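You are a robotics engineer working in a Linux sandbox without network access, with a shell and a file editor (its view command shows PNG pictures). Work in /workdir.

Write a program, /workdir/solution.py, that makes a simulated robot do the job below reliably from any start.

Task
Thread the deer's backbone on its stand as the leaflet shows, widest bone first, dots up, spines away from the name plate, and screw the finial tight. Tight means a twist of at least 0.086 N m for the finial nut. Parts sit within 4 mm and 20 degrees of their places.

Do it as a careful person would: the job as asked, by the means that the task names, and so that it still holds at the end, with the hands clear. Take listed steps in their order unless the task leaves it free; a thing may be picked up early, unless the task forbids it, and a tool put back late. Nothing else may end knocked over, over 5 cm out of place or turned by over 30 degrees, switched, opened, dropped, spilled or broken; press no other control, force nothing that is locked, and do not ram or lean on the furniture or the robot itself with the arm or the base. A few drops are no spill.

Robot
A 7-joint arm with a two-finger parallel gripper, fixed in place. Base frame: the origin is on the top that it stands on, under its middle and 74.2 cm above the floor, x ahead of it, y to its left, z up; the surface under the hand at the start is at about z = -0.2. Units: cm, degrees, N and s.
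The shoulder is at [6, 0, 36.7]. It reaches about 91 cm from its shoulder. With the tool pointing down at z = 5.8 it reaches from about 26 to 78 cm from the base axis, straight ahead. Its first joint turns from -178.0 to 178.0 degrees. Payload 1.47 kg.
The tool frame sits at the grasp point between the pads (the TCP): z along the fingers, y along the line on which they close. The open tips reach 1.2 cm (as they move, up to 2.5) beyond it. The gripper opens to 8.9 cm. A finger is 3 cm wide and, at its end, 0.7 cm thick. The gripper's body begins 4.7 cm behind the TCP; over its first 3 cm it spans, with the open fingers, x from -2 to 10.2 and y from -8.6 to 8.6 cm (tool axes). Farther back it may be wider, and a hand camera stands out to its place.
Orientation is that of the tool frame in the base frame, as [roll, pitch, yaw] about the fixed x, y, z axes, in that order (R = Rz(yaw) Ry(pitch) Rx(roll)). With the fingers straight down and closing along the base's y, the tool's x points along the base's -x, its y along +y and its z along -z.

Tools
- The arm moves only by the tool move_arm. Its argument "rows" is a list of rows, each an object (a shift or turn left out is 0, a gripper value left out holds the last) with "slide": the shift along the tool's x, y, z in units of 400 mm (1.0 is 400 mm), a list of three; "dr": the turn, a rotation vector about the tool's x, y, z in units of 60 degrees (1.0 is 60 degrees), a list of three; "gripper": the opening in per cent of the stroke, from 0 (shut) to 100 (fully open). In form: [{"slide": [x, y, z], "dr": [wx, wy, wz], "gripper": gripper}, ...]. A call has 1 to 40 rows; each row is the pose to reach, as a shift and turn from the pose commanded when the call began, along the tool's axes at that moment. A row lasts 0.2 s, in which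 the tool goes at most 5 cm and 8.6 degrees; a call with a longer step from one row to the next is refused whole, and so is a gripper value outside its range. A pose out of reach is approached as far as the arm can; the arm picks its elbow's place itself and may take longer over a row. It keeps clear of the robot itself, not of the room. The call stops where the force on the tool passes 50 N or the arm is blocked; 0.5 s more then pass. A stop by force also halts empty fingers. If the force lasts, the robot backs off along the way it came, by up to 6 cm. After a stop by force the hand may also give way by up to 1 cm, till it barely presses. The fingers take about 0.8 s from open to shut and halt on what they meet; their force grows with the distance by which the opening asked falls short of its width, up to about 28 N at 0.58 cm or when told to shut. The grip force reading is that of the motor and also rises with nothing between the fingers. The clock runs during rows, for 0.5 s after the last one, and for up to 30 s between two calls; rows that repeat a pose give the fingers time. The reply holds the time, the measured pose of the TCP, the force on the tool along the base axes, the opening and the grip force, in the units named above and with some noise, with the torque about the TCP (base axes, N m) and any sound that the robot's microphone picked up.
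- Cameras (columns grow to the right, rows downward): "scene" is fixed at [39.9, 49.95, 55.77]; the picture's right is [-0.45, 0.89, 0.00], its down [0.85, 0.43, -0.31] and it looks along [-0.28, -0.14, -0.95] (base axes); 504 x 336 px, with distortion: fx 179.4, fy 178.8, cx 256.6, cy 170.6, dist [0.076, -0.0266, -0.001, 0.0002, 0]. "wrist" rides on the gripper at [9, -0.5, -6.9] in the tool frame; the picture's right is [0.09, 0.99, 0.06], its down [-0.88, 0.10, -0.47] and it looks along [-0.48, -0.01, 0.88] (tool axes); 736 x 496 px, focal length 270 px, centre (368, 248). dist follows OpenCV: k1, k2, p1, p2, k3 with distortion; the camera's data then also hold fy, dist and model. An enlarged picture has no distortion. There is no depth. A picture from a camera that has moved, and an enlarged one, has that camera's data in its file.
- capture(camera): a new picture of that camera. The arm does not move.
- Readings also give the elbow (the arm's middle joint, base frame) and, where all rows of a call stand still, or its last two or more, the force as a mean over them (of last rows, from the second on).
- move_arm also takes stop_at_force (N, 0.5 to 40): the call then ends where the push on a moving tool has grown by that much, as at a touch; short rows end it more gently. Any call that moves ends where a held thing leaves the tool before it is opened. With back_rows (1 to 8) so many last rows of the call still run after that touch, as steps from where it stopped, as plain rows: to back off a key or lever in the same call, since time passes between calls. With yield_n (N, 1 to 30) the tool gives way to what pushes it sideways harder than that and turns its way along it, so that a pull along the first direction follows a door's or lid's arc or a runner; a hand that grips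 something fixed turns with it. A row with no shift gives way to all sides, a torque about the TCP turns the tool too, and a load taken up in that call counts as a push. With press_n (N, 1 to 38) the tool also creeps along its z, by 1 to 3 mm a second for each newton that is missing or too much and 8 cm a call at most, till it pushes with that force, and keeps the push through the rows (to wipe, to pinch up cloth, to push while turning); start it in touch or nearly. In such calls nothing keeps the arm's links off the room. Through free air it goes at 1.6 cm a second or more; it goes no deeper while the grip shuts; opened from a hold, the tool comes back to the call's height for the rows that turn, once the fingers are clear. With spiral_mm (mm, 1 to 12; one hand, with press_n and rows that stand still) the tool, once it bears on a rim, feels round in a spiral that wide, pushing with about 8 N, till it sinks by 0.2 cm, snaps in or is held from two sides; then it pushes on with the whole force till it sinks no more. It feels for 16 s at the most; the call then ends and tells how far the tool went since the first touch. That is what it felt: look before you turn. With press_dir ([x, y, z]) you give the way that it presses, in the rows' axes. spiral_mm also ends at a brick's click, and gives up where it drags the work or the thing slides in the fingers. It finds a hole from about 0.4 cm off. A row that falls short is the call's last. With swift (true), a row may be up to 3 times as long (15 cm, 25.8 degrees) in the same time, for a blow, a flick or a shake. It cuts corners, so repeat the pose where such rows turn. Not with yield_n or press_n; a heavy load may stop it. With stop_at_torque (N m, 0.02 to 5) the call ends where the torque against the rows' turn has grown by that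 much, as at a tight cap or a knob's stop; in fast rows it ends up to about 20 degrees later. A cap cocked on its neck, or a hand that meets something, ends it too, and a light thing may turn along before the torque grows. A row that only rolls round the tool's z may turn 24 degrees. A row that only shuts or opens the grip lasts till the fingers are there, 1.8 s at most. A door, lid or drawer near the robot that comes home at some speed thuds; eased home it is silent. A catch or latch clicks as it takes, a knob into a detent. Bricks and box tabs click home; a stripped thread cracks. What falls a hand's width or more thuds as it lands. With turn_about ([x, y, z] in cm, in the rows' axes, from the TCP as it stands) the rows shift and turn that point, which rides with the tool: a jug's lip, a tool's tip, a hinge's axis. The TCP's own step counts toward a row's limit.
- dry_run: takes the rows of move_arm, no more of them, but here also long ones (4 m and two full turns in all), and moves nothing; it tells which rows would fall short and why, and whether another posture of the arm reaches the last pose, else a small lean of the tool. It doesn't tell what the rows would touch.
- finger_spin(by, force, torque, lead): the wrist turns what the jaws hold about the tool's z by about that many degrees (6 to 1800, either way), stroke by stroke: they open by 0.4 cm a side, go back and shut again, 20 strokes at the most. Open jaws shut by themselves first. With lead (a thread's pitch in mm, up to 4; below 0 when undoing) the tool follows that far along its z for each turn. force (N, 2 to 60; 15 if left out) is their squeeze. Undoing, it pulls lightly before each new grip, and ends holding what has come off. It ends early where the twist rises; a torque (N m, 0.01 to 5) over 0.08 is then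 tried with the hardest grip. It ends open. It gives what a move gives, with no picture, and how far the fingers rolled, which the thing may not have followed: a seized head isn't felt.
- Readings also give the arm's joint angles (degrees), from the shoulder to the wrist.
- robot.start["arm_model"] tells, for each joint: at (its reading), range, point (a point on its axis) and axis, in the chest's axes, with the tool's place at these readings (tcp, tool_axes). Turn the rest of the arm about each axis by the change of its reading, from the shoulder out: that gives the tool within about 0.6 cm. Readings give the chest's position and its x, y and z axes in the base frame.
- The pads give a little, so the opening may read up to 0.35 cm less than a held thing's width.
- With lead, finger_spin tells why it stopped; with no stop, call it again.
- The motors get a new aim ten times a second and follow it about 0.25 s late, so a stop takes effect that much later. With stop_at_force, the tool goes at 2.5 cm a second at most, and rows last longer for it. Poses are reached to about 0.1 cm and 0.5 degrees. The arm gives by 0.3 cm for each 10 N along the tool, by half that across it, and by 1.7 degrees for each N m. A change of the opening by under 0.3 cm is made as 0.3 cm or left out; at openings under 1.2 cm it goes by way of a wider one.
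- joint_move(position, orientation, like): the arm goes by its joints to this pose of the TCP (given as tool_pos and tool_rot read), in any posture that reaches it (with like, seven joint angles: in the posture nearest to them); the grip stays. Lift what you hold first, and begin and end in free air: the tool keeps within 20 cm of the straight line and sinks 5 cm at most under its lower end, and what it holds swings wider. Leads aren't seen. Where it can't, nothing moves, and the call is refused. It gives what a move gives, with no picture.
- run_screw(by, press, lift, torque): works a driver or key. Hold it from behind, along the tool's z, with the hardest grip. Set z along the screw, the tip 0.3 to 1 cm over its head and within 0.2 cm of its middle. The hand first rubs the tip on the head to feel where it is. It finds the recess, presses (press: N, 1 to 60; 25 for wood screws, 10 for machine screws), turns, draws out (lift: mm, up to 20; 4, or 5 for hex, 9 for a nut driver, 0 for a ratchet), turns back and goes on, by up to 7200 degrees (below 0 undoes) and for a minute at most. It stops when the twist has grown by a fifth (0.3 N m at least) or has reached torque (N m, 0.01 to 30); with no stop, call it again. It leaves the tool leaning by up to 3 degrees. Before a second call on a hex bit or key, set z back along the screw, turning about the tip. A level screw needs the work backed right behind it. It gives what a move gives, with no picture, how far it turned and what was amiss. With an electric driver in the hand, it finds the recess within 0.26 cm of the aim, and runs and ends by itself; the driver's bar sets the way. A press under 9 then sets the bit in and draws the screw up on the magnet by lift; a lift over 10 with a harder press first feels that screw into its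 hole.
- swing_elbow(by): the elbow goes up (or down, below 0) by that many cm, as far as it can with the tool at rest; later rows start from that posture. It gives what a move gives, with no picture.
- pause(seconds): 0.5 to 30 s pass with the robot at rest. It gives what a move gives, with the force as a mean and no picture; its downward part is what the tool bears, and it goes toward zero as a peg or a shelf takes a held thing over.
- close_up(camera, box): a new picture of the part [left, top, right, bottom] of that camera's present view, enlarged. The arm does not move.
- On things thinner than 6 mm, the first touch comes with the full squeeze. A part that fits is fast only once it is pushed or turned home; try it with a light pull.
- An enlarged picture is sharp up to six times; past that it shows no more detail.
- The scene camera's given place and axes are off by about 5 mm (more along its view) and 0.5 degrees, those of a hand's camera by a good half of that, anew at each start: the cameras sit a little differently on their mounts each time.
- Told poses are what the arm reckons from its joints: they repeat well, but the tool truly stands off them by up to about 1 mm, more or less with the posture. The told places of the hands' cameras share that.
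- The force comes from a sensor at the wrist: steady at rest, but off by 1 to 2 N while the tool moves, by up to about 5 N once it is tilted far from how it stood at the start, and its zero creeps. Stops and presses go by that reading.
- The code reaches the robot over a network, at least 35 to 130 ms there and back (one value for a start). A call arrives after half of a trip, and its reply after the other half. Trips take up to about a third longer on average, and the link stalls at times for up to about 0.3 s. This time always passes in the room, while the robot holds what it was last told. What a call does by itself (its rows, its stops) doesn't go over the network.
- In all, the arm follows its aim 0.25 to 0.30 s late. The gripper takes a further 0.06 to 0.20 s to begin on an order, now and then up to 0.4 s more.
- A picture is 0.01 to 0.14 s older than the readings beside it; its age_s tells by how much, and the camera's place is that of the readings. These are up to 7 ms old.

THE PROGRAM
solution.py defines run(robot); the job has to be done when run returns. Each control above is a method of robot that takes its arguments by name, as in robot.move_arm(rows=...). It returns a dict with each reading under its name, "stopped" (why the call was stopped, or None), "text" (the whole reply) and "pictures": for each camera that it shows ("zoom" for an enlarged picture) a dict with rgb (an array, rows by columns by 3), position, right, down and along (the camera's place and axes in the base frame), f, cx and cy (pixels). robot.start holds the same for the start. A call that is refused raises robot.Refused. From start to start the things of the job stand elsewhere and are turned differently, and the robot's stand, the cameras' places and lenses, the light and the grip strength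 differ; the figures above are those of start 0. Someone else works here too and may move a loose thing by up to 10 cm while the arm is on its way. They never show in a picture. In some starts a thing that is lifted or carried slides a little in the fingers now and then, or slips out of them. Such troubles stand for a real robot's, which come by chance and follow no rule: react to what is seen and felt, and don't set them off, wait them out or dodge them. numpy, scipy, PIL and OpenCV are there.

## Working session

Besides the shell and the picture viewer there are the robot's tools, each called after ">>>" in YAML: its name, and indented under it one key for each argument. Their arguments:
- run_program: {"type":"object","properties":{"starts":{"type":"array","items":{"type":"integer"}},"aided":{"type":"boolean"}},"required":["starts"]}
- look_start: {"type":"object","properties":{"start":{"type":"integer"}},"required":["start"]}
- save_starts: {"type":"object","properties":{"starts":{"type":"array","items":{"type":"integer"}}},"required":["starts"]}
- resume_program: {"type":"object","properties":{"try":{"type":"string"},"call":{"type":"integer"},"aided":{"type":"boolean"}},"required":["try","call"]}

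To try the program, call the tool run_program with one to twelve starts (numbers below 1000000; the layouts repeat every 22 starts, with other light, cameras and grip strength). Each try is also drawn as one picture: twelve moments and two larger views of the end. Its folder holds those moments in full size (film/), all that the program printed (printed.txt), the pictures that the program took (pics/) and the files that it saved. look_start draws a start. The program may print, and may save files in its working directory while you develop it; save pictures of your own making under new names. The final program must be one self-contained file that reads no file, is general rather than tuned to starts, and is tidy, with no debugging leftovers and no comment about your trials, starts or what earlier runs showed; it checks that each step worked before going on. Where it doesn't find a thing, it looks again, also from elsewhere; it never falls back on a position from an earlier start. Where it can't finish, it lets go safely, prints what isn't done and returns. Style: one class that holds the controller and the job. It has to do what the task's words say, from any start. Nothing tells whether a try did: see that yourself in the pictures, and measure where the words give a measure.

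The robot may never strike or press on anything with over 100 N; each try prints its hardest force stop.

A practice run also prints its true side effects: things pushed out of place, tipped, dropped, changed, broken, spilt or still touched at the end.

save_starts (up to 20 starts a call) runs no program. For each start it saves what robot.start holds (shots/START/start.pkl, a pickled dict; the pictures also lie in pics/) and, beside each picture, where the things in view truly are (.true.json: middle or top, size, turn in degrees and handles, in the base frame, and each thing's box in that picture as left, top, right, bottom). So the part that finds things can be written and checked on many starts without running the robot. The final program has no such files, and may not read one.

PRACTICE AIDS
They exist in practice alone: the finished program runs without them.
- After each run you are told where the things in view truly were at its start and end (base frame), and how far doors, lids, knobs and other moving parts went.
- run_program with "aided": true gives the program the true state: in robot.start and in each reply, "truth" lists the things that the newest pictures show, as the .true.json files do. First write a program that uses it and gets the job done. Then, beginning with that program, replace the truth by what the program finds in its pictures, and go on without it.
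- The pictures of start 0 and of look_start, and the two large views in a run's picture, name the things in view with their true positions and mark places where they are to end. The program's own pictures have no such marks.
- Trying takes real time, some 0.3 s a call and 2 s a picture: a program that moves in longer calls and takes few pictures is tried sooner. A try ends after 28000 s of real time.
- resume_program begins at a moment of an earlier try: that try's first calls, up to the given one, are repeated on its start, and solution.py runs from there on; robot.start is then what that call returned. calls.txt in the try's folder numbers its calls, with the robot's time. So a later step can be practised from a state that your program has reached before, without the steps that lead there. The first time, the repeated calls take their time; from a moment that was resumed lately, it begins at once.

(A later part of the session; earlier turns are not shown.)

```bash
cd /workdir && sed -n 1,520p solution.py
```

```text
"""Threads the deer's backbone on its stand and screws the finial tight.

Units are cm, degrees and N. A pose is a 4 x 4 matrix. A part's frame has its origin in the middle
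of its underside and z along its hole. A bone's y points along its spine, the stand's y away from
its name plate. The shapes below are nominal: the kit's scale is measured with the hand camera.

An outline has a row for each point on an edge: position, tangent, and 1 if the picture is known to
be brighter on the tangent's left, -1 if darker, else 0.
"""
from contextlib import suppress
from functools import lru_cache
from heapq import heappop, heappush
from itertools import islice, product
from types import SimpleNamespace as Record

import cv2
import numpy as np
from numpy.linalg import inv, norm
from scipy.optimize import least_squares
from scipy.spatial import ConvexHull
from scipy.spatial.transform import Rotation

BONES = 6
HEIGHT = {"bone": 1.9, "disc": 0.5, "nut": 2.2, "stand": 2.0}
RADIUS = {"bone": 5.6, "disc": 1.5, "nut": 1.25, "stand": 8.2}
FALLEN = {"bone": [[(-25, 2), (25, 2)], [(80, 1.75), (100, 1.75)]],
          "disc": [[(20, 1.3)], [(40, 1.5)], [(60, 1.7)]],
          "nut": [[(180, 1.1), (153, 1.1), (125, 1.2)], [(90, 1.2)], [(35, 1.3)]]}
PEG_SEAT = 1.7
FELT_PINCH = 0.9
COLLAR_TOP, ROD_SHOULDER, THREAD_START, ROD_TIP = 3.0, 16.7, 17.3, 18.0
THREAD_LEAD_MM = 0.7
TWIST_NM = 0.15

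STROKE = 8.88
FINGER_TIP = 2.5
FINGER_HALF_WIDTH = 1.5
SHOULDER = np.array([6.0, 0.0])
PEDESTAL = (-14, -13.2, 6.5), (13.2, 21.6, 10)
LEANS = (0, 10, 18, 26, 34, 42, 52)
WAYPOINTS = (14, 33, 62), (26, 33, 62), (37, 33, 62), (18, 0, 99), (37, 0, 99), (20, 35, 35), (42, 35, 35)
ROD_VIEWS = (4.5, 5), (-4.5, 5), (-5.5, 6.5), (5.5, 6.5)

LEAST_MATCH = 0.35
CELL = 0.25
GROUND = np.stack(np.meshgrid(np.arange(-30, 110, CELL), np.arange(-95, 95, CELL)), axis=-1)
X, Y, Z, ROLL, PITCH, YAW = range(6)


# ---------------------------------------------------------------- geometry

def frame(at=(0, 0, 0), turn=(0, 0, 0)):
    """The pose with this origin and rotation vector."""
    pose = np.eye(4)
    pose[:3, :3] = cv2.Rodrigues(np.radians(np.asarray(turn, float)))[0]
    pose[:3, 3] = at
    return pose


def hand_frame(at, heading, lean=0):
    """Fingers down and camera side toward the heading; a lean swings the fingers that way."""
    return frame(at, (0, 0, heading)) @ frame(turn=(0, -lean, 0)) @ frame(turn=(180, 0, 0))


def corner_frame(at, heading, lean, behind):
    """The hand frame that has the fingers' lowest corners so far behind this point."""
    corner = np.subtract(at, (*behind * toward(heading), 0))
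    return hand_frame(corner, heading, lean) @ frame((FINGER_HALF_WIDTH, 0, -FINGER_TIP))


def finger_span(lean, rise):
    """From where to where a leaning finger reaches ahead of its lowest corner, so far above that."""
    cos, sin = toward(lean + 1e-6)
    return -rise * sin / cos, np.minimum(rise * cos / sin, (2 * FINGER_HALF_WIDTH - rise * sin) / cos)


def raised(pose, by):
    return frame((0, 0, by)) @ pose


def apply(pose, points):
    return np.asarray(points) @ pose[:3, :3].T + pose[:3, 3]


def turn_of(pose):
    return Rotation.from_matrix(pose[:3, :3]).as_rotvec(degrees=True)


def heading_of(vector):
    return np.degrees(np.arctan2(vector[1], vector[0]))


def toward(heading):
    return np.array([np.cos(np.radians(heading)), np.sin(np.radians(heading))])


def tilt_of(pose):
    return np.degrees(np.arccos(np.clip(pose[2, 2], -1, 1)))


def apart(a, b):
    """The level distance between two poses."""
    return norm(a[:2, 3] - b[:2, 3])


def box_distance(points, low, high):
    beyond = np.maximum(np.subtract(low, points), np.subtract(points, high))
    return norm(np.maximum(beyond, 0), axis=-1) + np.minimum(beyond.max(axis=-1), 0)


def hidden_by_box(eye, points, low, high, margin):
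    rays = points - eye + 1e-9
    a, b = (np.minimum(low, high) - margin - eye) / rays, (np.maximum(low, high) + margin - eye) / rays
    enter, leave = np.minimum(a, b).max(axis=1), np.maximum(a, b).min(axis=1)
    return (enter < leave) & (enter < 1) & (leave > 0)


def pillar_distance(points, at, radius, top):
    beyond = np.c_[norm(points[:, :2] - at, axis=1) - radius, points[:, 2] - top]
    return norm(np.maximum(beyond, 0), axis=1) + np.minimum(beyond.max(axis=1), 0)


# ---------------------------------------------------------------- shapes of the kit

def circle(centre, radius, count, sign=0):
    angle = (np.arange(count) + 0.5) * 2 * np.pi / count
    cos, sin, zero = np.cos(angle), np.sin(angle), np.zeros(count)
    return np.c_[centre + radius * np.c_[cos, sin, zero], -sin, cos, zero, zero + sign]


def path(corners, spacing, sign=0):
    corners = np.asarray(corners, float)
    legs = np.diff(corners, axis=0)
    ends = np.r_[0, np.cumsum(norm(legs, axis=1))]
    along = np.arange(spacing / 2, ends[-1], spacing)
    leg = np.searchsorted(ends, along) - 1
    tangent = legs[leg] / norm(legs[leg], axis=1)[:, None]
    return np.c_[corners[leg] + tangent * (along - ends[leg])[:, None], tangent, 0 * along + sign]


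def rectangle(x, y, z):
    return np.array([(x, -y, z), (x, y, z), (-x, y, z), (-x, -y, z), (x, -y, z)])


def lathe(profile, at=(0, 0), count=48):
    """Points on a turned shape with these (radius, height) steps."""
    return np.vstack([circle((*at, z), radius, count)[:, :3] for radius, z in profile])


def silhouette(points, eye, spacing, sign=0):
    """The outline of a convex shape as seen from the eye."""
    rays = points - eye
    along = rays.mean(axis=0) / norm(rays.mean(axis=0))
    right = np.cross(along, np.eye(3)[np.argmin(abs(along))])
    flat = np.c_[rays @ right, rays @ np.cross(right, along)] / (rays @ along)[:, None]
    hull = cv2.convexHull(np.float32(1000 * flat), returnPoints=False).ravel()
    return path(points[np.r_[hull, hull[0]]], spacing, sign)


def facing(rim, eye):
    """The part of a rim round the z axis that is turned to the eye."""
    return rim[rim[:, :2] @ eye[:2] > (rim[:, :2] ** 2).sum(axis=1)]


def sees_underside(eye):
    return bool(eye[2] < -0.3 * norm(eye))


def wing(rank, side, z):
    widest = np.array([(1.62, -.57), (3.32, -.9), (5.31, -1.77), (5.53, -1.1), (3.9, .18), (1.57, .74)])
    narrowest = np.array([(1.63, -.6), (2.15, -1.05), (2.86, -1.6), (3.06, -1.05), (2.5, -.1), (1.58, .62)])
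    corners = widest + (narrowest - widest) * rank / (BONES - 1)
    return np.c_[corners * (side, 1), np.full(len(corners), z)][::side]


def spine_end(rank):
    return 4.63 - 0.14 * rank


def spine(rank, z):
    return [(0.2, 2.8, z), (0.2, spine_end(rank), z), (-0.2, spine_end(rank), z), (-0.2, 2.8, z)]


BONE_FLIP = frame((0, 0, 1.9), (0, 180, 0))
BONE_DOTS = np.vstack([circle((side * 2.26, -0.1, 1.267), 0.48, 14) for side in (1, -1)])
BONE_FACE = np.vstack([circle((0, 0, 1.9), 1.654, 48, 1), path(rectangle(0.394, 0.247, 1.817), 0.13, -1),
                       *(circle((side * 1.061, 2.215, 1.642), 0.37, 10, 1) for side in (1, -1))])
BOARD_SIDES = np.vstack([path([(-6, side, 0.75 - PEG_SEAT), (6, side, 0.75 - PEG_SEAT)], 0.2) for side in (2.5, -2.5)])
DISC_SOLID = lathe([(1.5, 0), (1.5, 0.25), (1.5, 0.5)])
NUT_SOLID = lathe([(0.8, 0), (1.225, 0.32), (1.225, 0.65), (1.225, 1.0), (1.245, 1.33), (0.88, 1.85), (0.36, 2.12), (0.01, 2.19)])
NUT_UNDERSIDE = np.vstack([circle((0, 0, 0), 0.22, 30, 1), circle((0, 0, 0), 0.8, 16)])
BASE_SOLID = np.vstack([lathe([(0.25, 0.2), (0.25, 1.75), (0.18, 1.93), (0.01, 2.0)], corner[:2], 12)
                        for corner in rectangle(6.25, 4.75, 0)[:4]])
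ROD_SOLID = np.vstack([rectangle(0.345, 0.195, z)[:4] for z in (COLLAR_TOP, ROD_SHOULDER)])
STUD_SOLID = lathe([(0.2, ROD_SHOULDER), (0.2, ROD_TIP - 0.17), (0.1, ROD_TIP)])


@lru_cache(None)
def bone_limbs(rank):
    return np.vstack([path(corners, 0.3, 1) for corners in (wing(rank, 1, 1.1), wing(rank, -1, 1.1), spine(rank, 1.45))])


@lru_cache(None)
def solid_of(kind, rank):
    """Points on a part's surface."""
    if kind != "bone":
        return DISC_SOLID if kind == "disc" else NUT_SOLID
    levels = np.linspace(0.3, 1.6, 7)
    body = lathe([(1.65, 0), (1.65, 0.15), (1.65, 0.3), (1.4, 0.95), (1.65, 1.6), (1.65, 1.75), (1.65, 1.9)])
    posts = [lathe([(0.37, z) for z in levels], (side * 1.06, 2.2), 12) for side in (1, -1)]
    edges = [spine(rank, z) for z in levels] + [wing(rank, side, z) for side in (1, -1) for z in (0.75, 1, 1.2)]
    edges += [[(1.2, 1.2, z), (1.2, 2.3, z), (0, 2.95, z), (-1.2, 2.3, z), (-1.2, 1.2, z)] for z in (0.75, 1.2)]
    return np.vstack([body, *posts, *(path(corners, 0.15)[:, :3] for corners in edges)])


def outline_of(part, eye, sharp):
    """A thing's edges as seen from the eye; with sharp, those alone that serve for exact measuring."""
    if part.kind == "bone":
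        edges = np.vstack([BONE_FACE] + [BONE_DOTS] * int(eye[2] > 0) + [bone_limbs(part.rank)] * (not sharp))
        side = frame() if eye[2] > 0 else BONE_FLIP
        return np.c_[apply(side, edges[:, :3]), edges[:, 3:6] @ side[:3, :3].T, edges[:, 6]]
    if part.kind == "disc":
        return np.vstack([silhouette(DISC_SOLID, eye, 0.2), facing(circle((0, 0, 0.5), 1.5, 48), eye),
                          circle((0, 0, 0.5), 0.48, 16)])
    if part.kind == "board":
        return BOARD_SIDES
    if part.kind == "nut":
        rim = circle((0, 0, 1.33), 1.245, 64) if eye[2] > 0 else circle((0, 0, 0.32), 1.225, 64)
        return np.vstack([silhouette(NUT_SOLID, eye, 0.12), facing(rim, eye)] + [NUT_UNDERSIDE] * sees_underside(eye))
    if part.kind == "stand":
        base = silhouette(BASE_SOLID, eye, 0.4)
        return base if part.load else np.vstack([base, circle((0, 0, 2.73), 1.98, 40, 1)])
    stud, rod = silhouette(STUD_SOLID, eye, 0.06), silhouette(ROD_SOLID, eye, 0.12)
    bare = max(COLLAR_TOP + part.load + 0.1, ROD_SHOULDER - 2.5)
    return np.vstack([stud[stud[:, 2] > ROD_SHOULDER + 0.05], rod[rod[:, 2] > bare], circle((0, 0, ROD_TIP), 0.1, 8)])


# ---------------------------------------------------------------- picture helpers

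def sample(image, pixels):
    pixels = np.float32(pixels)
    return cv2.remap(image, pixels[..., 0], pixels[..., 1], cv2.INTER_LINEAR, borderMode=cv2.BORDER_REPLICATE)


def edge_maps(image, bins):
    """For each direction, how clearly the picture gets darker that way; then the same for any change."""
    logs = np.log(cv2.GaussianBlur(image, (0, 0), 0.7) + 12)
    across, down = (cv2.Sobel(logs, cv2.CV_32F, *order) / 8 for order in ((1, 0), (0, 1)))
    total = np.sqrt((across ** 2 + down ** 2).sum(axis=2)) + 1e-6
    signed, unsigned = [], []
    for index in range(bins):
        cos, sin = np.float32(toward(index * 360 / bins))
        slope = cos * across + sin * down
        size = norm(slope, axis=2)
        unsigned.append(size / (size + 0.04) * (size / total) ** 6)
        signed.append(unsigned[-1] * (slope.sum(axis=2) < 0))
    return np.array([(each + cv2.dilate(each, np.ones((3, 3)))) / 2 for each in signed + unsigned])


def ring_mean(mask, inner, outer):
    """For each ground cell, the mean of the mask between two distances from it."""
    steps = np.arange(-round(outer / CELL), round(outer / CELL) + 1) * CELL
    distance = np.hypot(*np.meshgrid(steps, steps))
    kernel = np.float32((distance >= inner) & (distance <= outer))
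    return cv2.filter2D(np.float32(mask), -1, kernel / kernel.sum())


def peaks(score, least, spacing, most):
    """The ground places of the highest separate scores."""
    score, found = score.copy(), []
    while len(found) < most and score.max() > least:
        row, column = np.unravel_index(score.argmax(), score.shape)
        found.append(GROUND[row, column])
        cv2.circle(score, (int(column), int(row)), int(spacing / CELL), 0, -1)
    return found


class BackboneJob:
    """The arm's controller and the job. A step that cannot be done raises RuntimeError."""

    def __init__(self, robot):
        self.robot = robot
        start = robot.start
        self.read(start)
        self.aim = self.tool
        chest = frame(start["chest position"])
        chest[:3, :3] = np.transpose(start["chest axes"])
        model = start["arm_model"]
        tool = frame(model["tcp"])
        tool[:3, :3] = np.transpose(model["tool_axes"])
        self.arm = Record(angles=np.array(model["at"]), limits=np.array(model["range"]), tool=chest @ tool,
                          points=apply(chest, model["point"]), axes=np.array(model["axis"]) @ chest[:3, :3].T)
        self.told_mount = inv(self.tool) @ self.camera_pose(robot.capture(camera="wrist")["pictures"]["wrist"])
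        self.mount = self.told_mount
        self.table = -0.5
        self.scale = 1.0
        self.calibrated = False
        self.mat = np.zeros(GROUND.shape[:2], bool)
        self.bare = np.zeros(GROUND.shape[:2], bool)
        self.paper = np.zeros(GROUND.shape[:2], bool)
        self.walls = np.zeros((0, 3))
        self.bumped = False
        self.leaflet = None
        self.leaflet_ends = [-24, 24]
        self.stand = None
        self.stand_heights = []
        self.wanted = [each for rank in range(BONES) for each in (("disc", 0), ("bone", rank))][1:] + [("nut", 0)]
        self.loose = []
        self.dismissed = []
        self.unexplained = []
        self.pegs = []
        self.easings = []
        self.held = None

    # ------------------------------------------------------------ kinematics and room

    def forward(self, angles):
        """The tool's pose, and a point on each joint's axis and its direction."""
        pose, points, axes = np.eye(4), [], []
        for point, axis, change in zip(self.arm.points, self.arm.axes, angles - self.arm.angles):
            points.append(apply(pose, point))
            axes.append(pose[:3, :3] @ axis)
            joint = frame(turn=axis * change)
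            joint[:3, 3] = point - joint[:3, :3] @ point
            pose = pose @ joint
        return pose @ self.arm.tool, np.array(points), np.array(axes)

    def posture(self, goal):
        """Joint angles for a tool pose, with the elbow out to a side if the wrist would reach its limit, or None."""
        out = heading_of(apply(goal, (0, 0, -25))[:2] - SHOULDER)
        for swivel in (0, 60, -60):
            like = np.array([out + swivel, 20, -swivel, 110, 0, 50, 0])
            rest = inv(self.forward(like)[0]) @ goal
            like[6] = heading_of((rest[0, 0] + rest[1, 1], rest[1, 0] - rest[0, 1]))
            angles = self.posture_like(goal, like)
            if angles is not None or not swivel and abs(like[6]) < 150:
                break
        return angles

    def posture_like(self, goal, like):
        """Joint angles for a tool pose that are near these, with the elbow up and away from the limits, or None."""
        low, high = (self.arm.limits + (5, -5)).T
        low[3], low[4], high[4] = 27, -90, 90
        angles = np.clip(like, low, high)
        ease = np.array([1, 1, 0.15, 1, 1, 1, 1])
        for _ in range(35):
            pose, points, axes = self.forward(angles)
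            error = np.r_[(goal - pose)[:3, 3] / 30, np.radians(turn_of(goal @ inv(pose)))]
            if abs(error).max() < 5e-4:
                return angles if abs(axes[3, 2]) < 0.55 and abs(angles[0]) < 135 else None
            jacobian = np.vstack([np.cross(axes, pose[:3, 3] - points).T / 30, axes.T])
            weights = ease
            for _ in range(2):
                weighted = jacobian * weights
                step = weights * (weighted.T @ np.linalg.solve(weighted @ weighted.T + 1e-4 * np.eye(6), error))
                weights = ease * ~((angles <= low) & (step < 0) | (angles >= high) & (step > 0))
            angles = np.clip(angles + np.degrees(step) * 0.35 / max(0.35, abs(step).max()), low, high)
        return None

    def spheres(self, angles, opening):
        """Centres and radii of spheres round the forearm, the hand and what it holds."""
        tool, joints, _ = self.forward(angles)
        hand = [(-3.8, 0, -9.8, 2.8), (5.5, 0, -10.5, 1), (0, 0, -16, 4.8), (0, 0, -21, 4.3), (0, 0, -26, 4.6),
                (*apply(self.mount, (0, 0, -1.2)), 2.2)]
        for side in (1, -1):
            pad = side * (opening / 2 + 0.35)
            hand += [(1.2, pad, 2.2, 0.35), (-1.2, pad, 2.2, 0.35), (0, pad + side * 0.2, 0, 1.6),
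                     (0, side * (3.7 + 0.37 * opening), -4, 1.7), (0, side * 2.6, -7, 3.1), (0, side * 1.4, -11.5, 3.7)]
        hand = np.array(hand)
        if self.held:
            surface = solid_of(self.held.kind, self.held.rank)[::12] * self.scale
            hand = np.vstack([hand, np.c_[apply(self.held.in_hand, surface), np.full(len(surface), 0.3)]])
        forearm = joints[5] + np.outer((0, 0.25, 0.5, 1), joints[3] - joints[5])
        return np.vstack([apply(tool, hand[:, :3]), forearm]), np.r_[hand[:, 3], 6, 6, 6.5, 6.5]

    def clearance(self, angles, opening, target=None):
        """The gap between the arm and all that is known in the room; the fingers may touch a target and the table."""
        centres, radii = self.spheres(angles, opening)
        fingers = radii < 1.65
        gaps = [np.where(fingers & bool(target), np.inf, centres[:, 2] - self.table),
                *(-centres[:, :2] @ wall[:2] - wall[2] for wall in self.walls),
                box_distance(centres, *PEDESTAL),
                pillar_distance(centres, SHOULDER, 5.5, 42), pillar_distance(centres, (-11, 17), 4, 200)]
        if self.leaflet is not None:
            local, (left, right) = apply(inv(self.leaflet), centres), self.leaflet_ends
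            gaps.append(np.maximum(box_distance(local, (left, 0, -9), (right, 21, 29)), local @ (0, -0.91, 0.41)))
        if self.stand:
            local = apply(inv(self.stand.pose), centres) / self.scale
            top = COLLAR_TOP + self.stand.load
            stack = (5.5, -1.8, 0.8, min(top, 9.5)), (4, -1.8, 0.8, top), (1.7, -1.7, 2.7, top), (0.3, 0, 4.7, top)
            for x, front, back, z in stack * bool(self.stand.load):
                gaps.append(self.scale * box_distance(local, (-x, front, COLLAR_TOP), (x, back, z)))
            gaps += [self.scale * box_distance(local, (-6.5, -5, -9), (6.5, 5, HEIGHT["stand"])) + 0.8 * fingers,
                     self.scale * pillar_distance(local, (0, 0), 2, COLLAR_TOP) + 0.6 * fingers,
                     self.scale * pillar_distance(local, (0, 0), 0.8, ROD_TIP)]
        for peg in self.pegs:
            gaps.append(pillar_distance(centres, peg, 0.3, self.table + 1.5))
        for part in self.loose:
            if part is not target and norm(centres - part.pose[:3, 3], axis=1).min() < 16:
                surface = apply(part.pose, solid_of(part.kind, part.rank)[::5] * self.scale)
                gaps.append(norm(centres[:, None] - surface, axis=2).min(axis=1) + 0.7)
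        return (np.min(gaps, axis=0) - radii).min()

    # ------------------------------------------------------------ moving

    def read(self, reply):
        self.tool = frame(reply["tool_pos"])
        self.tool[:3, :3] = Rotation.from_euler("xyz", reply["tool_rot"], degrees=True).as_matrix()
        self.angles = np.array(reply["joint angles"])
        self.opening = reply["grip_width"]
        return reply

    def glide(self, goal, step=2.5, **stops):
        """Goes straight to the goal by so many cm a row; tells whether it got there."""
        change = inv(self.aim) @ goal
        shift, turn = change[:3, 3], turn_of(change)
        count = int(min(38, max(norm(shift) / step, norm(turn) / 8))) + 1
        return self.follow([self.aim @ frame(shift * share, turn * share) for share in np.arange(1, count + 1) / count], **stops)

    def follow(self, poses, **stops):
        changes = [inv(self.aim) @ pose for pose in poses + poses[-1:]]
        rows = [{"slide": (change[:3, 3] / 40).tolist(), "dr": (turn_of(change) / 60).tolist()} for change in changes]
        return self.arrive(self.robot.move_arm(rows=rows, **stops), poses[-1])

    def arrive(self, reply, goal):
        """Keeps track of the commanded pose, round which the measured one scatters; tells whether the goal was reached."""
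        stopped = self.read(reply)["stopped"]
        miss = inv(goal) @ self.tool
        share = 1 if stopped or norm(miss[:3, 3]) > 0.3 or norm(turn_of(miss)) > 1 else 0.2
        self.aim = goal @ frame(share * miss[:3, 3], share * turn_of(miss))
        return not stopped and norm(miss[:3, 3]) < 0.6 and norm(turn_of(miss)) < 3

    def grip(self, opening):
        row = {"gripper": float(np.clip(100 * opening / STROKE, 0, 100))}
        self.read(self.robot.move_arm(rows=[row, row]))

    def is_clear(self, start, end, margin, ends):
        """Whether the arm keeps this margin between two postures; near a tighter end of the route, it has to gain room steadily."""
        count = 3 + int(max(abs(end - start)[:4].max() / 2, abs(end - start).max() / 8))
        for angles in np.linspace(end, start, count)[:-1]:
            tool = self.forward(angles)[0]
            needed = min(margin, *(gap - 0.5 + norm((tool - pose)[:3, 3]) / 5 for pose, gap in ends))
            if self.clearance(angles, self.opening) < needed:
                return False
        return True

    def waypoints(self, like):
        """Postures with the hand above this one's, and drawn to an easy distance from the shoulder."""
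        pose, found = self.forward(like)[0], []
        out = pose[:2, 3] - SHOULDER
        for height, *reach in WAYPOINTS:
            above = pose.copy()
            above[:3, 3] = *(SHOULDER + out / norm(out) * np.clip(norm(out), *reach)), max(height, pose[2, 3])
            upright = hand_frame(above[:3, 3], heading_of(np.cross((0, 0, 1), pose[:3, 1])))
            postures = (self.posture_like(each, like) for each in (above, upright))
            found += islice((each for each in postures if each is not None), 1)
        return found

    def route_to(self, angles):
        """The postures on the shortest clear way to these angles, or none."""
        nodes = np.array([self.angles, *self.waypoints(self.angles), *self.waypoints(angles), angles])
        lengths = norm(nodes[:, None] - nodes, axis=2) + 30 * (1 - np.eye(len(nodes)))
        ends = [(self.forward(end)[0], self.clearance(end, self.opening)) for end in (self.angles, angles)]
        for margin in (3, 1.5, 0.7):
            queue, left = [(0, [0])], set(range(len(nodes)))
            while queue:
                route = heappop(queue)[1]
                if route[-1] in left and (len(route) == 1 or self.is_clear(*nodes[route[-2:]], margin, ends)):
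                    if route[-1] == len(nodes) - 1:
                        return list(nodes[route[1:]])
                    left.remove(route[-1])
                    for node in left:
                        heappush(queue, (lengths[route + [node], route[1:] + [node, -1]].sum(), route + [node]))
        return []

    def travel(self, goal, angles=None):
        """Goes to the goal by the joints, over whatever is in the way; tells whether it got there."""
        angles = self.posture(goal) if angles is None else angles
        route = angles is not None and self.clearance(angles, self.opening) > -0.5 and self.route_to(angles)
        return bool(route) and all(self.swing(each) for each in route)

    def swing(self, angles, splits=3):
        """Turns the joints evenly to these angles, in parts that keep the tool near a straight line.

        Where the joint move is refused, or after a bump, the tool feels its way along by rows."""
        pose, halfway = self.forward(angles)[0], (self.angles + angles) / 2
        middle = self.forward(halfway)[0][:3, 3]
        bow = norm(middle - (pose + self.tool)[:3, 3] / 2)
        if splits and (bow > 14 or middle[2] < min(pose[2, 3], self.tool[2, 3]) - 3):
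            return self.swing(halfway, splits - 1) and self.swing(angles, splits - 1)
        orientation = Rotation.from_matrix(pose[:3, :3]).as_euler("xyz", degrees=True)
        if not self.bumped:
            with suppress(self.robot.Refused):
                reply = self.robot.joint_move(position=pose[:3, 3].tolist(), orientation=orientation.tolist(), like=angles.tolist())
                self.bumped = any(word in str(reply["stopped"]) for word in ("force", "blocked"))
                return self.arrive(reply, pose)
        count = 2 + int(abs(angles - self.angles).sum() / 3)
        poses = [self.forward(each)[0] for each in np.linspace(self.angles, angles, count)[1:]]
        return all(self.follow(poses[index:index + 36], stop_at_force=10) for index in range(0, len(poses), 36))

    def visit(self, goal, gap=2.5):
        """Travels to a pose for looking, if it is within reach and well clear of everything."""
        angles = self.posture(goal)
        return angles is not None and self.clearance(angles, self.opening) > gap and self.travel(goal, angles)

    # ------------------------------------------------------------ pictures

    @staticmethod
    def camera_pose(picture):
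        pose = frame(picture["position"])
        pose[:3, :3] = np.column_stack([picture["right"], picture["down"], picture["along"]])
        return pose

    def view_of(self, picture):
        return Record(image=np.float32(picture["rgb"]), tool=self.camera_pose(picture) @ inv(self.told_mount),
                      f=picture["f"], centre=np.array([picture["cx"], picture["cy"]]) - 0.5, opening=self.opening)

    def wide_view(self):
        self.lens = self.view_of(self.robot.capture(camera="wrist")["pictures"]["wrist"])
        return self.lens
```

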